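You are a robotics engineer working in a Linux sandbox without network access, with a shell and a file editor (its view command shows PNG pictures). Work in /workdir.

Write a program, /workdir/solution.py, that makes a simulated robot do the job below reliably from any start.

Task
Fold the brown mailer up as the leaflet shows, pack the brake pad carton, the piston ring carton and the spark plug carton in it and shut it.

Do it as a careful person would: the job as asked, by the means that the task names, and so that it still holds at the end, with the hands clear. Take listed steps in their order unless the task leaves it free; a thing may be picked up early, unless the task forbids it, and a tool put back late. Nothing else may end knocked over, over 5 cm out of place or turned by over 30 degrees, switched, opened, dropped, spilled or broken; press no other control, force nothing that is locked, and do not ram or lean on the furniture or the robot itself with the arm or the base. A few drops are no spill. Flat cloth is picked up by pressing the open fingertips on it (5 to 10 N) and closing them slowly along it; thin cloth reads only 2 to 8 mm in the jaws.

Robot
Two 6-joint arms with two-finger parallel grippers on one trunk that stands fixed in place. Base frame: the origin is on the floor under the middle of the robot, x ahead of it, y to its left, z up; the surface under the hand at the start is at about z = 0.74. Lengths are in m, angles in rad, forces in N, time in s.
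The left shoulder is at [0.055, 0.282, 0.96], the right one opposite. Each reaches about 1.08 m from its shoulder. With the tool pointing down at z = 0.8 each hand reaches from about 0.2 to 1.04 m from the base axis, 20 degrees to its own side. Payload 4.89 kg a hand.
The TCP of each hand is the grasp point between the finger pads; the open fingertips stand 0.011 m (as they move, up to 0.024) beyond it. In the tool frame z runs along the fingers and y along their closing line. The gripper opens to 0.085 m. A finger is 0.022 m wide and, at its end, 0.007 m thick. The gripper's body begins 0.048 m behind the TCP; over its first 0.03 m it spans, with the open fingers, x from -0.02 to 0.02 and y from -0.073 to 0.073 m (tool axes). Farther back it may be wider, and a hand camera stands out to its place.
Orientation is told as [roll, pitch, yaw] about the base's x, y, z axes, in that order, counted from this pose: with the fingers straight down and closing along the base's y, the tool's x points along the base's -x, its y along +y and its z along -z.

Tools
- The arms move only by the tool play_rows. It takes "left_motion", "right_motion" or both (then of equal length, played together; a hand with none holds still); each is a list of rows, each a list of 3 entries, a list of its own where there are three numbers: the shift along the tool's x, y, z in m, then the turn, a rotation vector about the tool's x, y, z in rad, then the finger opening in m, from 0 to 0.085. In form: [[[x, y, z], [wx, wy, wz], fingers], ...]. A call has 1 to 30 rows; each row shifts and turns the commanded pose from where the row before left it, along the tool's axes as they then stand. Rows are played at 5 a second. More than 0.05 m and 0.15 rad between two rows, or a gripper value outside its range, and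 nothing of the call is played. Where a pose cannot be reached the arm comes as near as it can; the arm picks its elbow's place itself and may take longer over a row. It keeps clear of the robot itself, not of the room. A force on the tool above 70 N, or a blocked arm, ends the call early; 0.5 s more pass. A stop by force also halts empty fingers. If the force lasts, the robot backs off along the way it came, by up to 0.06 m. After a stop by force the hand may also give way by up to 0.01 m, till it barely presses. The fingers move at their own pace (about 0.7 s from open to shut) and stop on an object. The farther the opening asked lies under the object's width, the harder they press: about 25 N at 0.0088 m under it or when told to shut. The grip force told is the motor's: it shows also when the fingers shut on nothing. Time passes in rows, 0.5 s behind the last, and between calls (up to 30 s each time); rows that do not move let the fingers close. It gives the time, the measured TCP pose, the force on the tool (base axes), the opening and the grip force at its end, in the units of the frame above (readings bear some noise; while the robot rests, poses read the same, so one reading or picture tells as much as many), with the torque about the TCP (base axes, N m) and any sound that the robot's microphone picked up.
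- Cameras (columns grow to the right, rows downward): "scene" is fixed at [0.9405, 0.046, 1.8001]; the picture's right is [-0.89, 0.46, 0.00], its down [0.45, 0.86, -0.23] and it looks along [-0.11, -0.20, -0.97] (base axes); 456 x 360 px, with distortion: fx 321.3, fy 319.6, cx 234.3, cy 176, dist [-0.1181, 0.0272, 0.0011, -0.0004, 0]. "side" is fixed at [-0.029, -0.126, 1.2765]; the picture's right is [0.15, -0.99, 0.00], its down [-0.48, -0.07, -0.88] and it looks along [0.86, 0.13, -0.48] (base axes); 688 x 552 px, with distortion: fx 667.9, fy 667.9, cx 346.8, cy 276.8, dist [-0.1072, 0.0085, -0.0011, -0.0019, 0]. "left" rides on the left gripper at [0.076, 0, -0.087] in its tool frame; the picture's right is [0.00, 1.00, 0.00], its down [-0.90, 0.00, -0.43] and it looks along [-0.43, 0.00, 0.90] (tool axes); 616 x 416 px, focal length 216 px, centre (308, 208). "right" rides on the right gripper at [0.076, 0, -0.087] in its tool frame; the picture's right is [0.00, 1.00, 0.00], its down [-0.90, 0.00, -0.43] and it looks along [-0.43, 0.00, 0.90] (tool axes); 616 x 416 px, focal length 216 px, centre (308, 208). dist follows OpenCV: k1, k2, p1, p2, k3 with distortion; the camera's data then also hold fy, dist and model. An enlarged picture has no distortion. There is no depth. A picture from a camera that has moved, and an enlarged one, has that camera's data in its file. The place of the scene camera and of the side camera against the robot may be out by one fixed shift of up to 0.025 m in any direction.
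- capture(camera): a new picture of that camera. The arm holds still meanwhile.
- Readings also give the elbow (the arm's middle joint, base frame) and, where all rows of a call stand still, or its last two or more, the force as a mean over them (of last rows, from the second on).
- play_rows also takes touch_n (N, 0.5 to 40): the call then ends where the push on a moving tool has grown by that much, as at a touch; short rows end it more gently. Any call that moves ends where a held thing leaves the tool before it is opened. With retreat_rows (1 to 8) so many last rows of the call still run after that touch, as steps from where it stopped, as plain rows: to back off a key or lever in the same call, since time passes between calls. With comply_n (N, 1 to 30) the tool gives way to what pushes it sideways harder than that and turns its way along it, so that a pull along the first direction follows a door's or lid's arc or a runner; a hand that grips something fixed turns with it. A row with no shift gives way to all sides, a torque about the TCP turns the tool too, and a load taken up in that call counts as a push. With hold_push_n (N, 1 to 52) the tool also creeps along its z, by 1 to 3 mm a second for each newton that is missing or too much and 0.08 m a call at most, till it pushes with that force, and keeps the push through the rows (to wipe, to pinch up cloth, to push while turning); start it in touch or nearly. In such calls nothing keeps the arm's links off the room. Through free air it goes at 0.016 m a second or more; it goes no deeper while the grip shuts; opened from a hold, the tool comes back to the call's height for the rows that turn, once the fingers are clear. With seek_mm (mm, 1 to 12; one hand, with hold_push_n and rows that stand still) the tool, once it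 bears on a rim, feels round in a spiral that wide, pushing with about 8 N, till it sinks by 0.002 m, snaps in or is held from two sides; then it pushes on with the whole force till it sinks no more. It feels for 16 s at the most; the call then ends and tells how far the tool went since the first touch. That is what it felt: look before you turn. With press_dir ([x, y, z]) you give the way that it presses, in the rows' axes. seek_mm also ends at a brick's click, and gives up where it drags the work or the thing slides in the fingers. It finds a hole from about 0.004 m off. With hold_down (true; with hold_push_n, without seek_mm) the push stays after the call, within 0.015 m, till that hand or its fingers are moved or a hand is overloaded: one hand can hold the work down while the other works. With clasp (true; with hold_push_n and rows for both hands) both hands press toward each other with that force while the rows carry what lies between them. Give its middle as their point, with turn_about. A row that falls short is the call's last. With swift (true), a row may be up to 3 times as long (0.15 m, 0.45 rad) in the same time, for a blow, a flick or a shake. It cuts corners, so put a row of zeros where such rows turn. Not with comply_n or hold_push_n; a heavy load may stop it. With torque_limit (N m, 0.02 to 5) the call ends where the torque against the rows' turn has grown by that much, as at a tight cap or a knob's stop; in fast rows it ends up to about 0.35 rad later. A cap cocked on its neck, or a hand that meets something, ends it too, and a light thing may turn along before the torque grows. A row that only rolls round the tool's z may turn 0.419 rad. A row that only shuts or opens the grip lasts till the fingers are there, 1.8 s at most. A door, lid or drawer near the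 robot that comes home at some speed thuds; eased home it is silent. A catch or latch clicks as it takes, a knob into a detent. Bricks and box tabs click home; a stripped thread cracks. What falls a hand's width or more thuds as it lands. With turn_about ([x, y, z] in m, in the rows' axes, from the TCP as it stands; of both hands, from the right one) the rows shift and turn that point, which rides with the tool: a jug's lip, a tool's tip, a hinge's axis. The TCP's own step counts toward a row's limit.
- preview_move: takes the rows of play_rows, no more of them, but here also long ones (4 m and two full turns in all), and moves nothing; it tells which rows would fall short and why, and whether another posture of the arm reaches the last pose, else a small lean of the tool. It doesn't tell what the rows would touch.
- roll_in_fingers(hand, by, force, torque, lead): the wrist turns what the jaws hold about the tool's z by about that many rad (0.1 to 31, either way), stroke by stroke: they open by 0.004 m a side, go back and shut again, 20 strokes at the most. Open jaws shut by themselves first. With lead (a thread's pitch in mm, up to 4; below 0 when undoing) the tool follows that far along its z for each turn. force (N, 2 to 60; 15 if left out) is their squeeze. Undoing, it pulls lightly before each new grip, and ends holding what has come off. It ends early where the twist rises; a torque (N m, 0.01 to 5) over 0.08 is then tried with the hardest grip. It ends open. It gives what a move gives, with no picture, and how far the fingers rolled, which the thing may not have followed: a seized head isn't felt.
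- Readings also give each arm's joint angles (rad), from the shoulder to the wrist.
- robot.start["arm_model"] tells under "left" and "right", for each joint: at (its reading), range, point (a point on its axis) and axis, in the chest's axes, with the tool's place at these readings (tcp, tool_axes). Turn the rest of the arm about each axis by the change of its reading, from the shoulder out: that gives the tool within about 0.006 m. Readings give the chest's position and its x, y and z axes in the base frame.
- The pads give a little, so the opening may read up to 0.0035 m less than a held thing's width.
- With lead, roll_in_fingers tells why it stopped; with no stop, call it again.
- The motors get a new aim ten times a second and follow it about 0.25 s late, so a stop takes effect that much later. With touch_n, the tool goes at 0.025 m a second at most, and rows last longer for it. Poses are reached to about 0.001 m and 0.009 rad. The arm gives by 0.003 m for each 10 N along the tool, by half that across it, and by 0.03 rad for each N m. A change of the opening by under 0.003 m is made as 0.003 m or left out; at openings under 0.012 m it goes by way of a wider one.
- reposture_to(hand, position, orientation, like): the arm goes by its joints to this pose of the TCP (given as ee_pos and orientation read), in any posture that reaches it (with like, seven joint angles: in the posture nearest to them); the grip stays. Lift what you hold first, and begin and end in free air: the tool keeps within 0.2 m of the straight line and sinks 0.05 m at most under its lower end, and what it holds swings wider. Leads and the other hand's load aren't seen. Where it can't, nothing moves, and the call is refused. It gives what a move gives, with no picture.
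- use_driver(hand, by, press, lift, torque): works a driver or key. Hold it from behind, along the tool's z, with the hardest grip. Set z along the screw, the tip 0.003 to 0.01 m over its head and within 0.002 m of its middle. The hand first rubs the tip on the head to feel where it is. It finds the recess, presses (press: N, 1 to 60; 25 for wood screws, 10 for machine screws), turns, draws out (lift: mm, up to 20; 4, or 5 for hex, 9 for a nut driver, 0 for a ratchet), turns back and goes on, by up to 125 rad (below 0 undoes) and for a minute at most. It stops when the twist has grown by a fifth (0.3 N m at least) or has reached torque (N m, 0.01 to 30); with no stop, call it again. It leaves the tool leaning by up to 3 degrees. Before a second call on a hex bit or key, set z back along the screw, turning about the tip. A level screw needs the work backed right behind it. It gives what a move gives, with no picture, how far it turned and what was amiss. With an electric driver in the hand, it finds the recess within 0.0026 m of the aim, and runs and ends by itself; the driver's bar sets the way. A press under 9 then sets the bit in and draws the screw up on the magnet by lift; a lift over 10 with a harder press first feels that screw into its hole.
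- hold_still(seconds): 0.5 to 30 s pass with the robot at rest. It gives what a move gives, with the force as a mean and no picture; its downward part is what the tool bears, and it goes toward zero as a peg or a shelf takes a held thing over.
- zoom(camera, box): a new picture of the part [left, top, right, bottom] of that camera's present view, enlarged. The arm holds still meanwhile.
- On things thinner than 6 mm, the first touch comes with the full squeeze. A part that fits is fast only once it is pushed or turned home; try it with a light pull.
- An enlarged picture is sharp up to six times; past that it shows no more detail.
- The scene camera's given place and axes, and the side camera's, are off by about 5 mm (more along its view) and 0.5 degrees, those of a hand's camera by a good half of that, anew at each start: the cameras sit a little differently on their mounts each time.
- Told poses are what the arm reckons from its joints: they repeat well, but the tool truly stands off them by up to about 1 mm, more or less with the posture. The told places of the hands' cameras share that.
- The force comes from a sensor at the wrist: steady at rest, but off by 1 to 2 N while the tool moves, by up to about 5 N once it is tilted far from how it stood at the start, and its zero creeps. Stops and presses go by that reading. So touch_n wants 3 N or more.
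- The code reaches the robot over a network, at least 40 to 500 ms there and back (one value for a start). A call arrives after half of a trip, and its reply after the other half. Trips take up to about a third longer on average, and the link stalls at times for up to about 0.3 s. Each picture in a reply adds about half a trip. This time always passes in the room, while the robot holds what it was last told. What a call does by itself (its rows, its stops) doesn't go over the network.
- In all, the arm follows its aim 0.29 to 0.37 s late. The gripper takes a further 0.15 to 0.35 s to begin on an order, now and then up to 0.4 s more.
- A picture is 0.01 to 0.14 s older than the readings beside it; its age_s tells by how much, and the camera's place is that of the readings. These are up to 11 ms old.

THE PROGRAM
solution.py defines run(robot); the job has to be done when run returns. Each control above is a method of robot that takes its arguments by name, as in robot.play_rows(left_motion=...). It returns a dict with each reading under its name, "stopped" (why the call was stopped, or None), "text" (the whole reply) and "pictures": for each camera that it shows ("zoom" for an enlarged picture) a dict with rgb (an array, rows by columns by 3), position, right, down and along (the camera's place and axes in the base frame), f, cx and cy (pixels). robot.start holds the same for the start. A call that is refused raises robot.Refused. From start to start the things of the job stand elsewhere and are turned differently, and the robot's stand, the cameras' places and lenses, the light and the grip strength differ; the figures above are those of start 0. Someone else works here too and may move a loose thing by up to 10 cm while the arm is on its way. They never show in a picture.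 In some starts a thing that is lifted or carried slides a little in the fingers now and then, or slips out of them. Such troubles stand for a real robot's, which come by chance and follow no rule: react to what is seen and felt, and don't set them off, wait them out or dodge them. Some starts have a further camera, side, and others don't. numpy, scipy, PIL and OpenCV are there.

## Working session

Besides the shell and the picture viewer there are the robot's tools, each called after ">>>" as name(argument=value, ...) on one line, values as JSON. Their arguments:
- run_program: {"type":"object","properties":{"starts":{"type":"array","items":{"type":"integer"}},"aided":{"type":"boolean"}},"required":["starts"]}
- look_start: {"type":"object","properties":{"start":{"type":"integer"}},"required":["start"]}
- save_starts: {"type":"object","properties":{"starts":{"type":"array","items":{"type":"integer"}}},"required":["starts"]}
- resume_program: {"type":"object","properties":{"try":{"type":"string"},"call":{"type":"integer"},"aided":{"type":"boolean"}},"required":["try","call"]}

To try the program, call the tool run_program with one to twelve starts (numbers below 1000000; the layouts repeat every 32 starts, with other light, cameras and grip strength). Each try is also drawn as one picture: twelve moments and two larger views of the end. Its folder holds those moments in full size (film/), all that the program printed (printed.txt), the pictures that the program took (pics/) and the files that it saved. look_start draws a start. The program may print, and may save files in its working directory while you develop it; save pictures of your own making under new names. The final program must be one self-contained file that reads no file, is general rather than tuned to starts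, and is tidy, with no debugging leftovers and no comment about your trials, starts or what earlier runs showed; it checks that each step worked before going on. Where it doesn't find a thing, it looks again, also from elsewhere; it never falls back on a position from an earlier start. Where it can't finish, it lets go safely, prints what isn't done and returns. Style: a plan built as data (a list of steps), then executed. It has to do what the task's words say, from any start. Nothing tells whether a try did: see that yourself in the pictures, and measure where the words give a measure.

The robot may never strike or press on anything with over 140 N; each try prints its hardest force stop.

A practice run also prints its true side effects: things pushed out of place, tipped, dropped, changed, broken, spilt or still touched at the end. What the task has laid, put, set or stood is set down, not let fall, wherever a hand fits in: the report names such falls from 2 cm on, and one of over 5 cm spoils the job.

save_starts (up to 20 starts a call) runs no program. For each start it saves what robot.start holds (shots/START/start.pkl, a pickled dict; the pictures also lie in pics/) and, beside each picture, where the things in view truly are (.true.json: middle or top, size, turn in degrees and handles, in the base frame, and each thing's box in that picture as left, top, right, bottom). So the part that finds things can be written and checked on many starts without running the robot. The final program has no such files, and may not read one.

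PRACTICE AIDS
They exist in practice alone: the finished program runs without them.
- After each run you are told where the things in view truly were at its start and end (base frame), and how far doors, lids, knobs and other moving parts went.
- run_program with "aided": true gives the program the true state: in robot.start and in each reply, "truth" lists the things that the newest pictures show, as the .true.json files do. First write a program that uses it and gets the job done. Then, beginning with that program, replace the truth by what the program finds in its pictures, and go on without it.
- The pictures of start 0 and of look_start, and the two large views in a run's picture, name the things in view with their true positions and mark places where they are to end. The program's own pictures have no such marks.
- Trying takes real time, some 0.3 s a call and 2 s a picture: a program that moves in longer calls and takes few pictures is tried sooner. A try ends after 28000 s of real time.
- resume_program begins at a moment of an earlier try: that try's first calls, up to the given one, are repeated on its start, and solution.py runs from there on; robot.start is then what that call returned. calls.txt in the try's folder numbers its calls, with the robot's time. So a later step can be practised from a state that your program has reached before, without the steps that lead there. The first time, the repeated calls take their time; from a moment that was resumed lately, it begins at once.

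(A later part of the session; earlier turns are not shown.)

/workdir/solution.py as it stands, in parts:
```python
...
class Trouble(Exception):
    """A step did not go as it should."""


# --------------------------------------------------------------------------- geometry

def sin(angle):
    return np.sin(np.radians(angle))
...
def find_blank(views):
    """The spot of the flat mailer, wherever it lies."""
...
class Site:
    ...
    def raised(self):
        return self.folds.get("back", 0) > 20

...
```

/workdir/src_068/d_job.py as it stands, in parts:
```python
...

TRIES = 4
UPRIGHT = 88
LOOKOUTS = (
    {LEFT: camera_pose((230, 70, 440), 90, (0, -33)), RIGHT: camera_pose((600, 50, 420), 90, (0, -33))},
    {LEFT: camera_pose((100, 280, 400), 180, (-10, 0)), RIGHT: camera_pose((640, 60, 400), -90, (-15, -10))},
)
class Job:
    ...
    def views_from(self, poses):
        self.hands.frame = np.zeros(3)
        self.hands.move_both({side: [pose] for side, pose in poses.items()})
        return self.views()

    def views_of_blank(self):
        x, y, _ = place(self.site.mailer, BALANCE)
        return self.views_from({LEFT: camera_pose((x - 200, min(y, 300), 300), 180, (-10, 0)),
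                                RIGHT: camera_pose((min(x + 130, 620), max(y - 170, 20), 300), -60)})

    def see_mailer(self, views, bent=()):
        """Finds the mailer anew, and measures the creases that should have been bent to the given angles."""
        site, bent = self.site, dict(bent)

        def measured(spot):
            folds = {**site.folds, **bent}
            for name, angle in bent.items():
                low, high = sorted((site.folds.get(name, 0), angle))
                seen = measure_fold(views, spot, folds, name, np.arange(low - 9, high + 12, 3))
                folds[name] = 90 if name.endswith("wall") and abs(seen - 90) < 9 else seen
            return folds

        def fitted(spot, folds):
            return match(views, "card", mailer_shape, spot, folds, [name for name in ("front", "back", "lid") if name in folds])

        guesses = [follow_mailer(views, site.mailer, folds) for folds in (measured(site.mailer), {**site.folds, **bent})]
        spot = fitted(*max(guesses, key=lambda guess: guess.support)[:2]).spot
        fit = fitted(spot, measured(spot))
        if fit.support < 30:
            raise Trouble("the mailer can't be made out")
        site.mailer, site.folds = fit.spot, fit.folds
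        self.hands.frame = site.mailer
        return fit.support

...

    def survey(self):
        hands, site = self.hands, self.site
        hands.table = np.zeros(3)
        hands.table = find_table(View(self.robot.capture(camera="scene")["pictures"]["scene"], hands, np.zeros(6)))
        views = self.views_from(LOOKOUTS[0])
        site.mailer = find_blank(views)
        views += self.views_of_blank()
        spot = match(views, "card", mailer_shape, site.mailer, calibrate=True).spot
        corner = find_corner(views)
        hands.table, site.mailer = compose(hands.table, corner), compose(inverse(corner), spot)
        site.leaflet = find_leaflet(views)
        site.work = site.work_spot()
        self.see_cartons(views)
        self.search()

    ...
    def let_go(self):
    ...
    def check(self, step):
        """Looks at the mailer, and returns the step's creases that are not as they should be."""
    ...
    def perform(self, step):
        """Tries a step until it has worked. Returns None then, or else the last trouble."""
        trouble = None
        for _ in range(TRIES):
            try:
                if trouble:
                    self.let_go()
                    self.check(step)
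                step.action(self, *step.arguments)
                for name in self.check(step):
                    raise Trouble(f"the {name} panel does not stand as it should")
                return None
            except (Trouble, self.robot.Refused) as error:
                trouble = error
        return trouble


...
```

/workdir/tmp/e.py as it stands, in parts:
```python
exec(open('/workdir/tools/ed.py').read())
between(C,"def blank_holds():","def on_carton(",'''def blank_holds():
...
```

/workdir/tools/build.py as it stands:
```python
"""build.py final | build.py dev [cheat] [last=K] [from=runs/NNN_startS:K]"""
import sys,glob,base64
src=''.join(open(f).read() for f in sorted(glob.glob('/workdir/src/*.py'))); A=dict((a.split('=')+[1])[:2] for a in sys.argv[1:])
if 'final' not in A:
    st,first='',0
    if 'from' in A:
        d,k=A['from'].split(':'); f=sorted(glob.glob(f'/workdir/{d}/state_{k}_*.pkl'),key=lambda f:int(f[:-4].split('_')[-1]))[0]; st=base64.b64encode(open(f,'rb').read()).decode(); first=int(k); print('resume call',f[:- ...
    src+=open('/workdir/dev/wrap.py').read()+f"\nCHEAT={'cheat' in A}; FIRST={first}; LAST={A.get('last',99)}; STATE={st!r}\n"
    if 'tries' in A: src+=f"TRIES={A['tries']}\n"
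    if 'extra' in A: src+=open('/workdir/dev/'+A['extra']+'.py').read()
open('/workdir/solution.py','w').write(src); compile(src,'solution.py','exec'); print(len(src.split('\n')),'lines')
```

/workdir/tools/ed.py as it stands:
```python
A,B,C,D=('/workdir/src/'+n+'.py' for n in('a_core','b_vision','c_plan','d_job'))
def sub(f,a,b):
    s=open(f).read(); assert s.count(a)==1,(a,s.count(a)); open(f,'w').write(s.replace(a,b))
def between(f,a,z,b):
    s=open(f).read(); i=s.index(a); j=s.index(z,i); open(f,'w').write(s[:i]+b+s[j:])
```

View /workdir/runs/003_start0/leaf_zoom.png

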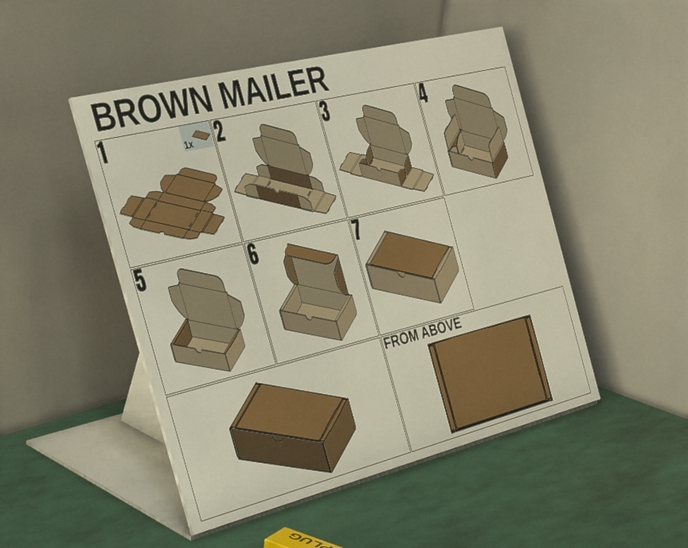

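```bash
cd /workdir && python3 - <<'EOF'
exec(open('tools/ed.py').read())
sub(D,"TRIES = 4","TRIES = 6")
sub(D,'''    def survey(self):
''','''    def find_mailer(self):
        """Looks from one place after another for the mailer, and returns the views."""
        site, views = self.site, []
        for poses in LOOKOUTS:
            views += self.views_from(poses)
            with suppress(Trouble):
                if site.raised():
                    self.see_mailer(views)
                else:
                    site.mailer = find_blank(views)
                return views
        raise Trouble("the mailer is not in sight")

    def survey(self):
''')
sub(D,'''        views = self.views_from(LOOKOUTS[0])
        site.mailer = find_blank(views)
        views += self.views_of_blank()
''','''        views = self.find_mailer() + self.views_of_blank()
''')
sub(A,'''    """A step did not go as it should."""
''','''    """A step did not go as it should."""


class Lost(Trouble):
    """The mailer is not where it was last seen."""
''')
sub(D,'''raise Trouble("the mailer can't be made out")''','''raise Lost("the mailer can't be made out")''')
sub(D,'''                    self.let_go()
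                    self.check(step)
''','''                    self.let_go()
                    if isinstance(trouble, Lost):
                        self.find_mailer()
                    self.check(step)
''')
EOF
grep -n "fit.support" src/d_job.py; grep -h "see#" runs/068_*/log.txt runs/062_*/log.txt runs/058_*/log.txt | awk '{print $5}' | sort -n | head -5 | tr '\n' ' '; python3 tools/build.py final; python3 -m pyflakes solution.py 2>&1 | head; awk 'length>125' solution.py | wc -l
```

```text
58:        if fit.support < 30:
62:        return fit.support
152 166 166 167 168 1595 lines
python3.13: No module named pyflakes
6
```

```bash
cd /workdir && python3 - <<'EOF'
exec(open('tools/ed.py').read())
sub(D,"        return fit.support\n","")
EOF
python3 tools/build.py final; awk 'length>124 {print FILENAME": "FNR": "$0}' src/*.py
```

```text
1594 lines
src/c_plan.py: 182:                     + [(0, way * y, -back, size) for way in (-1, 1) for y, back, size in ((half + 17, 50, 15), (42, 86, 22))]
src/c_plan.py: 228:         hardest = (*((LEFT, under_wing(angle)) for angle in (22, 45, 97)), (LEFT, beside_blank(LEFT, 10)), (LEFT, on_tuck(LEFT)),
src/c_plan.py: 229:                    (RIGHT, beside_blank(RIGHT, 70)), (RIGHT, shifted(behind_wing(RIGHT, 0, 15), x=30)), (RIGHT, standby(RIGHT)),
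src/c_plan.py: 286:             ends = [next((k for k in range(first, len(route)) if not (possible(hold, k) and (k == first or leads(hold, k)))),
src/d_job.py: 53:             return match(views, "card", mailer_shape, spot, folds, [name for name in ("front", "back", "lid") if name in folds])
src/d_job.py: 212:         hands.move_both({side: [in_notch(hold, side, spots[0], out, z) for out in (ENTRY, 0)] + [None] for side in HANDS}, step=7)
src/d_job.py: 318:         self.hands.move(LEFT, shifted(astride(LEFT, 190, 120, 36), y=-10), astride(LEFT, 95, 80, 36), astride(LEFT, 95, 16, 36))
src/d_job.py: 343:             hands.move(side, astride(side, 89, 10, 22), astride(side, 92.5, 10, 15), astride(side, 95, 11), None, None, step=10)
src/d_job.py: 414:         way_in = [] if inside else [self.past_lid(side, hands.pose(side)), gate, on_carton(grasp, (165 * side, -5, -90), 72)]
src/d_job.py: 493:         hands.move(RIGHT, *(on_lid(lid, inset, 0, 51) for lid, inset in ((76, 45), (78, 25), (85, 25), (94, 25))), touch_n=9)
```

```bash
cd /workdir && ls && wc -l src/*.py solution.py && cat src/a_core.py
```

```text
dev
pics
runs
shots
solution.py
src
src_068
start0
tmp
tools
   329 src/a_core.py
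   321 src/b_vision.py
   346 src/c_plan.py
   597 src/d_job.py
  1593 solution.py
  3186 total
"""Folds a flat card mailer into a box, packs three cartons in it and shuts it.

Lengths are in mm and angles in degrees.

A *spot* is a place and turn in the plane: (x, y, yaw).
The table frame has x along the table's front edge, y across the table and z = 0 on its top.
The mailer frame has its origin under the middle of the mailer's floor and y toward the lid.
A hand *pose* is (x, y, z, azimuth, lean x, lean y, gap): the point between the fingertips,
the side that the hand's camera is on, the hand's lean from upright and the finger opening.
"""
from collections import namedtuple
from contextlib import suppress
from functools import cache, partial
from itertools import product
import re

import cv2
import numpy as np
from scipy.ndimage import uniform_filter1d
from scipy.optimize import least_squares
from scipy.spatial.distance import cdist
from scipy.spatial.transform import Rotation

LEFT, RIGHT = -1, 1
HANDS = {LEFT: "left", RIGHT: "right"}


class Trouble(Exception):
    """A step did not go as it should."""


class Lost(Trouble):
    """The mailer is not where it was last seen."""


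# --------------------------------------------------------------------------- geometry

def sin(angle):
    return np.sin(np.radians(angle))


def cos(angle):
    return np.cos(np.radians(angle))


def wrap(angle):
    return (angle + 180) % 360 - 180


def heading(vector):
    return np.degrees(np.arctan2(vector[1], vector[0]))


def rotation(vector):
    return Rotation.from_rotvec(np.radians(vector)).as_matrix()


def place(spot, points):
    """Points given in a spot's frame, in the frame around it."""
    points = np.array(points, float)
    c, s = cos(spot[2]), sin(spot[2])
    points[..., :2] = points[..., :2] @ np.array([[c, s], [-s, c]]) + spot[:2]
    return points


def compose(outer, inner):
    return np.r_[place(outer, inner[:2]), wrap(outer[2] + inner[2])]


def inverse(spot):
    return compose((0, 0, -spot[2]), (-spot[0], -spot[1], 0))


def blend(rows, key):
    """Interpolates a table's other columns at a value of its first one."""
    keys, *columns = np.array(rows, float).T
    return [np.interp(key, keys, column) for column in columns]


def tool_axes(pose):
    return rotation([-pose[5], pose[4], 0]) @ rotation([0, 0, pose[3]]) @ np.diag([1, -1, -1])


def attitude(axes):
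    """The azimuth and lean of a hand with these tool axes."""
    back = -axes[:, 2]
    level = max(np.hypot(*back[:2]), 1e-9)
    lean = back[:2] / level * heading([back[2], level])
    return np.r_[heading(rotation([lean[1], -lean[0], 0]) @ axes[:, 0]), lean]


def hand_pose(point, azimuth, lean=(0, 0), gap=0, part=(0, 0, 0)):
    """The pose that puts a part of the fingertips (given in tool axes) on a point."""
    pose = np.r_[point, azimuth, lean, gap].astype(float)
    pose[:3] -= tool_axes(pose) @ part
    return pose


def pushing(point, direction, azimuth, lean):
    """The pose whose shut fingertips just reach a point when they move in a direction."""
    pose = hand_pose(point, azimuth, lean)
    extent = np.abs(direction @ tool_axes(pose)) @ [11, 6.5, 0]
    return shifted(pose, *(-extent * direction))


def shifted(pose, x=0, y=0, z=0):
    return pose + [x, y, z, 0, 0, 0, 0]


def at_height(pose, z):
    return shifted(pose, z=z - pose[2])


def with_gap(pose, gap):
    return np.r_[pose[:6], gap]


def turned(pose, vector, centre):
    turn = rotation(vector)
    return np.r_[centre + turn @ (pose[:3] - centre), attitude(turn @ tool_axes(pose)), pose[6]]


def place_pose(spot, pose):
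    return np.r_[place(spot, pose[:3]), pose[3] + spot[2], place((0, 0, spot[2]), pose[4:6]), pose[6]]


# --------------------------------------------------------------------------- the things

Panel = namedtuple("Panel", "parent hinge axis outline")
Carton = namedtuple("Carton", "name colour length width height")

BRAKE = Carton("brake pad carton", "red", 84, 52, 22)
PISTON = Carton("piston ring carton", "blue", 56, 56, 18)
SPARK = Carton("spark plug carton", "yellow", 88, 24, 24)
CARTONS = (BRAKE, PISTON, SPARK)
HALF_CARD = 1.5
TABLE = np.array([1100, 550])


def cut_panels():
    """The mailer's panels as they lie in the flat blank, parents first."""
    def whole(half):
        return half + [(-x, y) for x, y in half[::-1]]

    panels = {
        "floor": Panel(None, (0, 0), (1, 0), whole([(98.3, -59), (98.3, 59)])),
        "front": Panel("floor", (0, -59), (-1, 0), whole([(95, -59), (95, -113)])),
        "back": Panel("floor", (0, 59), (1, 0), whole([(95, 59), (95, 112)])),
        "lid": Panel("back", (0, 112), (1, 0), whole([(87, 112), (87, 226.4)])),
        "tuck": Panel("lid", (0, 226.4), (1, 0),
                      whole([(81.5, 226.4), (81.5, 255), (75.6, 269.1), (61.5, 275)])),
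    }
    ear = np.array([(95, 62.5), (146, 63), (150, 67), (150, 95), (124, 109.5), (95, 111.5)])
    wing = [(87, 114), (100, 118), (112, 130), (122, 146), (131, 163), (131, 205.5), (87, 221)]
    for side, name in HANDS.items():
        for part, parent, outline in (
            ("front ear", "front", ear * (1, -1)),
            ("back ear", "back", ear),
            ("wall", "floor", [(98.3, -61), (151.3, -61), (151.3, 61), (98.3, 61)]),
            ("rim", f"{name} wall", [(151.3, -57), (158.1, -57), (158.1, 57), (151.3, 57)]),
            ("lining", f"{name} rim", [(158.1, -57), (210, -54), (210, 54), (158.1, 57)]),
            ("wing", "lid", wing),
        ):
            outline = np.array(outline) * (side, 1)
            panels[f"{name} {part}"] = Panel(parent, outline[0], (0, -side), outline)
    return panels


PANELS = cut_panels()
BLANK = np.array([point for point in product(range(-210, 211, 14), range(-112, 276, 12))
                  if any(cv2.pointPolygonTest(np.float32(panel.outline), point, False) >= 0
                         for panel in PANELS.values())])


def slab(outline, half):
    """The two faces of a flat piece, as an array of face, corner and coordinate."""
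    return np.array([np.c_[outline, np.full(len(outline), z)] for z in (-half, half)])


def mailer_shape(folds):
    """The mailer's slabs with its creases bent by the given angles."""
    frames = {None: (np.eye(3), np.array([0, 0, HALF_CARD]))}
    slabs = []
    for name, panel in PANELS.items():
        axes, origin = frames[panel.parent]
        if folds.get(name):
            bend, hinge = rotation(folds[name] * np.r_[panel.axis, 0]), np.r_[panel.hinge, 0]
            axes, origin = axes @ bend, origin + axes @ (hinge - bend @ hinge)
        frames[name] = axes, origin
        slabs.append(slab(panel.outline, HALF_CARD) @ axes.T + origin)
    return slabs


def carton_shape(carton, ground=0):
    outline = np.array([(1, 1), (-1, 1), (-1, -1), (1, -1)]) * (carton.length, carton.width) / 2
    return [slab(outline, carton.height / 2) + (0, 0, ground + carton.height / 2)]


def rim_points(slabs):
    return np.concatenate([np.linspace(top, np.roll(top, 1, axis=0), 12).reshape(-1, 3) for _, top in slabs])


# --------------------------------------------------------------------------- the hands

ARM_BASE = {side: np.array([60, -420 * side, 960]) for side in HANDS}


def tip_offset(gap):
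    """How far the fingertips stand beyond the TCP."""
    return np.interp(gap, [0, 20, 30, 40, 50, 60, 70, 80, 85], [24.3, 23.7, 22.9, 21.7, 20.1, 18.1, 15.7, 12.7, 11])


class Hands:
    """Moves the hands through poses that are given in the frame of a spot on the table."""

    def __init__(self, robot):
        self.robot, self.reply = robot, robot.start
        self.table, self.table_height = np.zeros(3), 740.0
        self.frame = np.zeros(3)
        self.clicks, self.holding_down = 0, None
        self.squeeze = dict.fromkeys(HANDS, 0)
        self.opening = {side: min(85, self.gap(side)) for side in HANDS}
        self.aim = {side: self.tcp(side) for side in HANDS}

    def gap(self, side):
        return self.reply[f"{HANDS[side]}_finger_gap"] * 1000

    def force(self, side):
        return np.array(self.reply[f"{HANDS[side]}_contact_force"])

    def tcp(self, side):
        turn = Rotation.from_euler("xyz", self.reply[f"{HANDS[side]}_orientation"])
        return np.array(self.reply[f"{HANDS[side]}_ee_pos"]) * 1000, turn.as_matrix() @ np.diag([-1, 1, -1])

    def to_base(self, pose, frame=(0, 0, 0)):
        return shifted(place_pose(compose(self.table, frame), pose), z=self.table_height)

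    def base_pose(self, side, measured=False):
        point, axes = self.tcp(side) if measured else self.aim[side]
        gap = self.gap(side) if measured else self.opening[side]
        return np.r_[point + axes[:, 2] * tip_offset(gap), attitude(axes), gap]

    def pose(self, side, measured=False):
        pose = shifted(self.base_pose(side, measured), z=-self.table_height)
        return place_pose(inverse(compose(self.table, self.frame)), pose)

    @staticmethod
    def unwound(side, pose):
        """A base-frame pose with its azimuth counted the way that the last joint can turn."""
        middle = heading(pose[:3] - 266 * tool_axes(pose)[:, 2] - ARM_BASE[side]) + 180
        return np.r_[pose[:3], middle + wrap(pose[3] - middle), pose[4:]]

    def waypoints(self, paths, step):
        """Cuts paths into steps of one row each. None in a path is a short pause."""
        here = {side: self.unwound(side, self.base_pose(side)) for side in paths}
        steps = []
        for leg in range(max(map(len, paths.values()))):
            there, count = dict(here), 1
            for side, path in paths.items():
                if leg < len(path) and path[leg] is not None:
                    there[side] = self.unwound(side, self.to_base(path[leg], self.frame))
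                change = there[side] - here[side]
                turn = max(Rotation.from_matrix(tool_axes(pose).T @ tool_axes(pose + change / 1000)).magnitude()
                           for pose in np.linspace(here[side], there[side], 3)) * 1000
                way = np.linalg.norm(change[:3])
                tcp_way = way + 25 * turn + abs(tip_offset(there[side][6]) - tip_offset(here[side][6]))
                count = max(count, int(np.ceil(max(way / step, turn / 0.145, tcp_way / 49.5) - 1e-6)))
            steps += [{side: (here[side] + (there[side] - here[side]) * k / count, there[side][6]) for side in paths}
                      for k in range(1, count + 1)]
            here = there
        return steps

    def row(self, side, pose, gap):
        """The row that takes a hand's aim to a base-frame pose."""
        point, axes = self.aim[side]
        shift = axes.T @ (pose[:3] - tool_axes(pose)[:, 2] * tip_offset(pose[6]) - point)
        turn = Rotation.from_matrix(axes.T @ tool_axes(pose)).as_rotvec()
        shift /= max(1, np.linalg.norm(shift) / 49.9)
        turn /= max(1, np.linalg.norm(turn) / 0.1499)
        self.aim[side] = point + axes @ shift, axes @ rotation(np.degrees(turn))
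        self.opening[side] = gap
        return [list(shift / 1000), list(turn), max(0.0, gap - self.squeeze[side]) / 1000]

    def move_both(self, paths, step=42, **options):
        """Plays paths, `step` mm a row at most. Tells whether a touch ended them."""
        steps = self.waypoints(paths, step)
        idle = self.waypoints({side: [None] for side in HANDS if side != self.holding_down}, step)[0]
        while steps:
            rows = {f"{HANDS[side]}_motion": [self.row(side, *each[side]) for each in steps[:30]] for side in steps[0]}
            self.reply = self.robot.play_rows(**rows, **options)
            text = self.reply["text"]
            self.clicks += text.count("click")
            if self.reply["stopped"] or "out of reach" in text:
                self.settle(*HANDS)
            if "out of reach" in text:
                raise Trouble("a pose is out of reach")
            if not self.reply["stopped"]:
                steps = steps[30:]
            elif "left the tool" in text:
                if any(self.squeeze.values()):
                    raise Trouble("a carton slipped from the fingers")
                # Card that slides between the fingers ends a call too. Both hands then take up their aims again.
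                row = re.search(r"row (\d+)", text)
                steps = [{**idle, **each} for each in steps[max(1, int(row.group(1)) - 1) if row else 30:]]
            elif "touch_n" in options and "passed its limit" not in text:
                return True
            else:
                raise Trouble(f"the arm was stopped ({self.reply['stopped']})")
        return False

    def move(self, side, *path, **options):
        return self.move_both({side: path}, **options)

    def settle(self, *sides):
        """Counts further moves from where the hands are. In free air this takes out the arms' sag."""
        self.aim.update({side: self.tcp(side) for side in sides})

    def hold_down(self, side, force):
        """Presses straight down and keeps pressing while the other hand works."""
        down = self.aim[side][1].T @ [0, 0, -1]
        self.move(side, *[None] * 6, hold_push_n=force, hold_down=True, press_dir=list(down))
        self.aim[side], self.holding_down = self.tcp(side), side

    def ease_off(self, side):
        """Ends a hold_down."""
        self.move(side, shifted(self.pose(side), z=20), None, step=10)
        self.aim[side], self.holding_down = self.tcp(side), None
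```

```bash
cd /workdir && cat src/c_plan.py
```

```text
# --------------------------------------------------------------------------- poses in the mailer frame

LID_HINGE = np.array([0, 59.7, 54.5])
LID_LENGTH = 114.4


def standby(side):
    return hand_pose((215 * side, 60, 130), -90, (12 * side, 0))


def on_floor(z):
    return hand_pose((-48, 3, z), -90, gap=70)


def on_right_lining(z):
    return hand_pose((180, 0, z), 0, (15, 0), 70, part=(11, 0, 0))


def on_blank(y, z):
    """Spread fingertips that come low from the front, so that the lid can swing over them."""
    return hand_pose((0, y, z), -90, (0, -38 if y < -50 else -58), 85, part=(11, 0, 0))


def under_lid(angle, x=None):
    inner, radius, azimuth, *lean = blend([(22, -78, 125, 180, -52, 0), (45, -78, 120, 145, -56, 14),
                                           (65, -78, 110, 120, -55, 22), (85, -75, 100, 105, -52, 18),
                                           (110, -60, 90, 90, -45, 5), (125, -35, 70, 90, -32, 5),
                                           (140, 0, 50, 90, -10, 10)], angle)
    return hand_pose((x or inner, 59 + radius * cos(angle), radius * sin(angle)), azimuth, lean, part=(-11, 0, 0))


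def under_wing(angle):
    return under_lid(angle, -108)


def against_lid(angle, way):
    """The left fingertips on the raised lid, to tip it toward the front (way 1) or the back (way -1)."""
    y, z = place((59, HALF_CARD, angle), (110, -way * HALF_CARD))
    return pushing((-65, y, z), np.array([0, -way, 0]), 180, (-20, 45 * way))


def under_front_wall(angle):
    y, z = place((59, HALF_CARD, angle), (43, -HALF_CARD))
    return hand_pose((55, -y, z), -90, (0, -45), part=(-11, 0, 0))


def behind_ear(side, wall, slope, angle, spare=0):
    """At an ear, bent by `angle`, of the front or back wall that stands at `slope`."""
    end = 1 if wall == "back" else -1
    x, inward = place((95, 0, angle), (40, -12 - spare))
    y, z = place((59, HALF_CARD, slope), (24, inward))
    outward, back = blend([(0, 28, 5), (60, 32, -15), (100, 25, -28), (150, 16, -30)], angle) \
        if wall == "back" else (10, 0.6 * (slope - 90))
    return hand_pose((x * side, y * end, z), 90 - 90 * side, (outward * side, back))


def on_front_wall(angle, gap=0):
    return hand_pose((55, -59 - 14 * cos(angle), HALF_CARD + 14 * sin(angle)), 0, (0, angle - 90), gap)


def at_side(side, x, z, lean=50, gap=0):
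    """Coming from one side, with the inner fingertip at a point."""
    return hand_pose((x * side, 0, z), -90, (lean * side, 0), gap, part=(0, side * gap / 2, 0))


def beside_blank(side, z):
    return at_side(side, 240, z, lean=42)


def under_side_wall(side, angle):
    return at_side(side, *place((98.3, HALF_CARD, angle), (96, -8)))


def on_lining(side, angle, radius, lean, gap):
    return at_side(side, *place((98.3, 54.5, angle), (3, radius)), lean, gap)


def astride(side, x, z, gap=0):
    return hand_pose((x * side, 0, z), -90, gap=gap)


def on_left_wall(z):
    return hand_pose((-103, -10, z), 180, (-25, 0), 50)


def tipped(angle):
    """The direction that lies tipped by an angle from straight up toward the front."""
    return np.array([0, -sin(angle), cos(angle)])


def on_tuck(side, lid=0, tuck=0, gap=0, out=14):
    point = LID_HINGE + (40 * side, 0, 0) + LID_LENGTH * tipped(lid) + out * tipped(lid + tuck)
    return hand_pose(point, 90 - 90 * side, (0, -lid - tuck), gap)


def behind_wing(side, angle, spare=0):
    x, forward = place((87, 0, angle), (30, -HALF_CARD - spare))
    outward, back = blend([(0, 15, 15), (90, 30, -12), (175, 22, -32)], angle)
    direction = np.array([-side * sin(angle), -cos(angle), 0])
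    return pushing(LID_HINGE + (x * side, -forward, 72), direction, 90 - 90 * side, (outward * side, back))


def on_lid(lid, inset, lean, gap):
    """The rear fingertip on the lid's outside, `inset` from the tuck flap's crease."""
    point = LID_HINGE + (LID_LENGTH - inset) * tipped(lid) - HALF_CARD * tipped(lid + 90)
    return hand_pose(point + gap / 2 * tipped(90 - lean), 0, (0, lean), gap)


def on_lid_and_tuck(lid, tuck, gap):
    """The rear fingertip on the lid and the front one on the tuck flap."""
    crease = LID_HINGE + LID_LENGTH * tipped(lid)
    point = crease + 30 * tipped(lid + tuck) - HALF_CARD * tipped(lid + tuck + 90)
    slant = lid + np.degrees(np.arcsin(((point - crease) @ tipped(lid + 90) + HALF_CARD) / gap))
    return hand_pose(point - gap / 2 * tipped(slant), 0, (0, 90 - slant), gap)


# --------------------------------------------------------------------------- planning

EDGE_DISTANCE = 73
BALANCE = (0, 50, 0)
MARGIN = 15

# The ground that the hands pass low over while they fold the mailer.
WORK_AREA = np.array([point for point in product(range(-345, 346, 10), range(-80, 261, 10))
                      if abs(point[1]) <= 20 or abs(point[0]) <= 165])

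# Notches in the blank's outline: a fingertip's place and turn in each, and the way out.
# A fingertip's flat side pushes card well, while its corner tends to ride up on it, as in a wing's notch.
NOTCHES = {"back": (163.8, 63, 0, 12), "front": (163.8, -63, 0, -12),
           "tuck": (93.5, 233.2, 0, 35), "wing": (120.5, 121.7, 20, 20)}

Grasp = namedtuple("Grasp", "carton side turn lean tilt opening depth")


def blank_holds(*pairs):
    """Ways to set two fingertips in notches on opposite sides of the flat blank."""
    for pair, leans, mirror in product(pairs, ((0, 0), (0, 18), (18, 0)), (1, -1)):
        notches = [(x * way, y, *(90 + (angle - 90) * way for angle in angles))
                   for (x, y, *angles), way in zip(map(NOTCHES.get, pair), (-mirror, mirror))]
        for order, azimuths in product((notches, notches[::-1]), product((0, 180), repeat=2)):
            yield dict(zip(HANDS, zip(order, azimuths, leans)))


def in_notch(hold, side, spot, out=0, z=0):
    (x, y, turn, outward), azimuth, lean = hold[side]
    pose = hand_pose((3 * sin(lean) - 11, 0, z), azimuth, (-lean, 0), part=(-11 * cos(azimuth), 0, 0))
    return place_pose(compose(spot, (x + out * cos(outward), y + out * sin(outward), turn)), pose)


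PUSHES = list(blank_holds(("back", "back")))
HOLDS = [*PUSHES, *blank_holds(("back", "front"), ("tuck", "front"), ("wing", "wing"), ("wing", "tuck"), ("wing", "front"))]
ENTRY = 26
HELD_BLANK = np.vstack([BLANK, *{tuple(in_notch(hold, LEFT, np.zeros(3), ENTRY + 4)[:2].round()) for hold in HOLDS}])


def on_carton(grasp, spot, lift=0, gap=None):
    """The pose that holds a carton `lift` above a spot, or stands there with another gap."""
    lowest = 3 + 11 * sin(grasp.lean) + (grasp.opening / 2 + 6.5) * sin(abs(grasp.tilt))
    z = max(grasp.carton.height - grasp.depth, lowest) + lift
    pose = hand_pose((0, 0, z), 0, (grasp.lean, grasp.tilt), gap or grasp.carton.width)
    return place_pose(compose(spot, (0, 0, grasp.turn)), pose)


def arm_spheres(side, pose):
    """Spheres (x, y, z, radius) around hand and arm at a base-frame pose, and the reach to spare."""
    axes, base, half = tool_axes(pose), ARM_BASE[side], pose[6] / 2
    wrist = pose[:3] - (242 + tip_offset(pose[6])) * axes[:, 2]
    swing = heading(wrist - base) - side * np.degrees(np.arcsin(134 / max(np.hypot(*(wrist - base)[:2]), 134)))
    ahead, outward = np.array([cos(swing), sin(swing), 0]), side * np.array([sin(swing), -cos(swing), 0])
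    link = side * np.cross(outward, axes[:, 2])
    link /= np.linalg.norm(link)
    joint = wrist - 100 * link + 134 * outward
    stretch = np.linalg.norm(joint - base)
    rise = heading([(joint - base) @ ahead, (joint - base)[2]]) \
        + np.degrees(np.arccos(min((425 ** 2 + stretch ** 2 - 392 ** 2) / (850 * stretch), 1)))
    elbow = base + 425 * (ahead * cos(rise) + (0, 0, sin(rise)))
    twist = np.degrees(np.arccos(np.clip(-link @ axes[:, 0], -1, 1)))
    platform = np.hypot(max(joint[0] - 160, 0), max(joint[2] - 800, 0)) - 66
    column = np.linalg.norm(np.maximum(joint - base, (-np.inf, -np.inf, 0))) - 150

    hand = np.array([(x, way * (half + 5.5), -back, 7) for x, way, back in product((-4, 4), (-1, 1), (7, 18, 30))]
                    + [(0, way * y, -back, size) for way in (-1, 1) for y, back, size in ((half + 17, 50, 15), (42, 86, 22))]
                    + [(80, 0, -122, 22), (-40, 0, -125, 18), (0, 0, -150, 40)])
    hand[:, :3] = hand[:, :3] @ axes.T + pose[:3]
    forearm = [wrist, wrist - 100 * link, joint - 60 * outward, joint + 58 * outward, *np.linspace(joint, elbow, 7)]
    upper_arm = [elbow - 70 * outward, *(np.linspace(elbow, base, 5) - 145 * outward)]
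    spheres = np.vstack([hand, [(*point, 42) for point in forearm], [(*point, 60) for point in upper_arm]])
    return spheres, min(817 - stretch, column, platform, 3 * (175 - twist))


class Site:
    """What is known to stand on the table, and what the arms can do among it."""

    def __init__(self, hands):
        self.hands = hands
        self.leaflet = self.mailer = self.work = None
        self.folds, self.cartons = {}, {}

    def clearance(self, points):
        """How far points are from the leaflet and from the wall behind the table."""
        x, y, z = points[:, :3].T
        left, right, front = self.leaflet
        return np.minimum(np.max([left - x, x - right, front + z / 4 - y], axis=0), TABLE[1] + 20 - y)

    def arm(self, side, pose):
        """An arm's spheres at a pose, and its room to spare against its limits and the fixed things."""
        spheres, reach = arm_spheres(side, self.hands.to_base(pose))
        spheres = place(inverse(self.hands.table), spheres) - (0, 0, self.hands.table_height, 0)
        return spheres, min(reach, (self.clearance(spheres) - spheres[:, 3]).min()) - MARGIN

    def raised(self):
        return self.folds.get("back", 0) > 20

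    def in_box(self, spot):
        return self.raised() and (np.abs(place(inverse(self.mailer), spot[:2])) < (90, 58)).all()

    def ground(self, carton, spot):
        """The height of what a carton at a spot lies on: the table, the box's floor or another carton."""
        below = [other.height for other, at in self.cartons.items() if other != carton
                 and (2 * np.abs(place(inverse(at), spot[:2])) < (other.length, other.width)).all()]
        return 2 * HALF_CARD * self.in_box(spot) + sum(below)

    def outline(self, carton):
        return place(self.cartons[carton], rim_points(carton_shape(carton)))

    def work_spot(self):
        """Where to fold: square to the table, with the front wall over its edge, in reach of both arms."""
        hardest = (*((LEFT, under_wing(angle)) for angle in (22, 45, 97)), (LEFT, beside_blank(LEFT, 10)), (LEFT, on_tuck(LEFT)),
                   (RIGHT, beside_blank(RIGHT, 70)), (RIGHT, shifted(behind_wing(RIGHT, 0, 15), x=30)), (RIGHT, standby(RIGHT)),
                   (RIGHT, on_blank(-EDGE_DISTANCE - 28, -11)), (RIGHT, on_blank(-18, 0)),
                   (RIGHT, shifted(behind_ear(RIGHT, "back", 81, 0, 45), x=25, z=45)))

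        def merit(spot):
            room = min(self.arm(side, place_pose(spot, pose))[1] for side, pose in hardest)
            return min(room, 20) - abs(spot[0] - place(self.mailer, BALANCE)[0]) / 100

        return max((np.array([x, EDGE_DISTANCE, 0.0]) for x in range(240, TABLE[0] - 240, 5)), key=merit)

    def at_work(self, slack=1):
        return (np.abs(compose(inverse(self.work), self.mailer)) / (12, 5, 2) < slack).all()

    def swept(self, route):
        """The ground that the blank passes over on a route, and that the work then needs."""
        return np.concatenate([place(spot, HELD_BLANK) for spot in route] + [place(self.work, WORK_AREA)])

    def in_the_way(self, route):
        swept = self.swept(route)
        return [carton for carton in self.cartons if cdist(self.outline(carton)[::3, :2], swept).min() < 22]

    def routes(self):
        """Chains of spots that lead the blank to the work spot: straight, from behind it, or turning on the way."""
        start, goal = compose(self.mailer, BALANCE), compose(self.work, BALANCE)
        end = [goal + (0, 30, 0), goal]
        turning = [start[:2], *product(goal[0] + np.arange(-120, 81, 40), (150, 190, 230))]
        for stops in [(start, goal), (start, *end)] + [(start, np.r_[at, start[2]], np.r_[at, 0], *end) for at in turning]:
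            legs = [np.linspace(a, b, int(np.abs((b - a) / (20, 20, 6)).max() + 1.9))[1:] for a, b in zip(stops, stops[1:])]
            yield [compose(middle, inverse(BALANCE)) for middle in np.vstack([start, *legs])]

    def effort(self, route):
        room = [self.clearance(np.c_[place(spot, BLANK), np.zeros(len(BLANK))]).min() for spot in route]
        return len(route) + 25 * len(self.in_the_way(route)) + 20 * max(0, min(room[0], 2 * MARGIN) - min(room))

    def strokes(self, route):
        """Splits a route into holds and the spots that each leads through. Empty if the arms can't follow it."""
        @cache
        def finger(side, grip, index):
            pose, entry = (in_notch({side: grip}, side, route[index], out, 50) for out in (0, ENTRY))
            spheres, room = self.arm(side, pose)
            return pose[:2], spheres, min(room, self.arm(side, entry)[1], *(np.minimum(pose, entry)[:2] - 2))

        def possible(hold, index):
            (left_tip, left, left_room), (right_tip, right, right_room) = (finger(*each, index) for each in hold.items())
            crossed = (right_tip - left_tip) @ (cos(-30), sin(-30)) < 60
            return min(left_room, right_room) > 0 and not crossed \
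                and (cdist(left[:, :3], right[:, :3]) - left[:, 3:] - right[:, 3]).min() > 3 * MARGIN

        def leads(hold, index):
            """A push only works toward the blank's front. Other holds have play, so a route ends with a push."""
            if hold not in PUSHES:
                return index < len(route) - 2
            x, y, yaw = compose(inverse(route[index - 1]), route[index])
            return y + abs(x) / 5 + 2 * abs(yaw) < 0.5

        strokes, first = [], 0
        while first < len(route) - 1:
            ends = [next((k for k in range(first, len(route)) if not (possible(hold, k) and (k == first or leads(hold, k)))),
                         len(route)) for hold in HOLDS]
            if max(ends) < first + 2:
                return []
            strokes.append((HOLDS[np.argmax(ends)], route[first:max(ends)]))
            first = max(ends) - 1
        return strokes

    def way_to_work(self):
        """The easiest route that the arms can follow, and its first stroke."""
        for route in sorted(self.routes(), key=self.effort):
            for stroke in self.strokes(route):
                return route, stroke
        raise Trouble("there is no room to slide the mailer")

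    def side_of(self, spot):
        return RIGHT if spot[0] > self.work[0] else LEFT

    def berth(self, carton):
        """A carton's x in the box. The brake pad carton goes to the side that it is brought from."""
        if carton == PISTON:
            return -50 * self.side_of(self.cartons[BRAKE])
        piston = place(inverse(self.mailer), self.cartons[PISTON][:2])[0]
        if carton == BRAKE:
            return -52 * np.sign(piston)
        return (piston + place(inverse(self.mailer), self.cartons[BRAKE][:2])[0]) / 2 - np.sign(piston)

    def grasp(self, carton, depth):
        """The best way to take a carton by its long sides."""
        spot = self.cartons[carton]
        side = self.side_of(spot)
        others = np.concatenate([place(self.mailer, rim_points(mailer_shape(self.folds))) - (0, 0, 8)]
                                + [self.outline(other) for other in self.cartons if other != carton])
        now = self.hands.unwound(side, self.hands.base_pose(side))[3]

        def merit(grasp):
            pose = on_carton(grasp, spot, gap=grasp.opening)
            spheres, room = self.arm(side, pose)
            free = (cdist(spheres[:, :3], others) - spheres[:, 3:]).min()
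            twist = abs(self.hands.unwound(side, self.hands.to_base(pose))[3] - now)
            return 10 * min(room, 0) + 6 * min(free, 4) + grasp.opening - grasp.lean - 5 * abs(grasp.tilt) - twist / 20

        turns = range(0, 360, 90 if carton.length == carton.width else 180)
        return max((Grasp(carton, side, turn, lean, tilt, carton.width + spare, depth)
                    for turn, lean, tilt, spare in product(turns, (8, 16, 24, 32), (0, -8, 8), (24, 12))), key=merit)

    def parking(self, grasp, start, route):
        """The nearest free spot for a carton, out of the way of a route."""
        swept = self.swept(route)[::2]
        others = [spot[:2] for spot in self.cartons.values()]

        def merit(spot):
            room = min(self.arm(grasp.side, on_carton(grasp, spot))[1], cdist([spot[:2]], swept).min() - 80,
                       self.clearance(np.array([[*spot[:2], 0]]))[0] - 80,
                       *(np.linalg.norm(other - spot[:2]) - 115 for other in others))
            return 20 * min(room, 0) - np.linalg.norm(spot[:2] - start)

        spots = [np.array([x, y, -90.0]) for x, y in product(*(range(55, size - 50, 25) for size in TABLE))]
        return max((spot for spot in spots if self.side_of(spot) == grasp.side), key=merit)
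```

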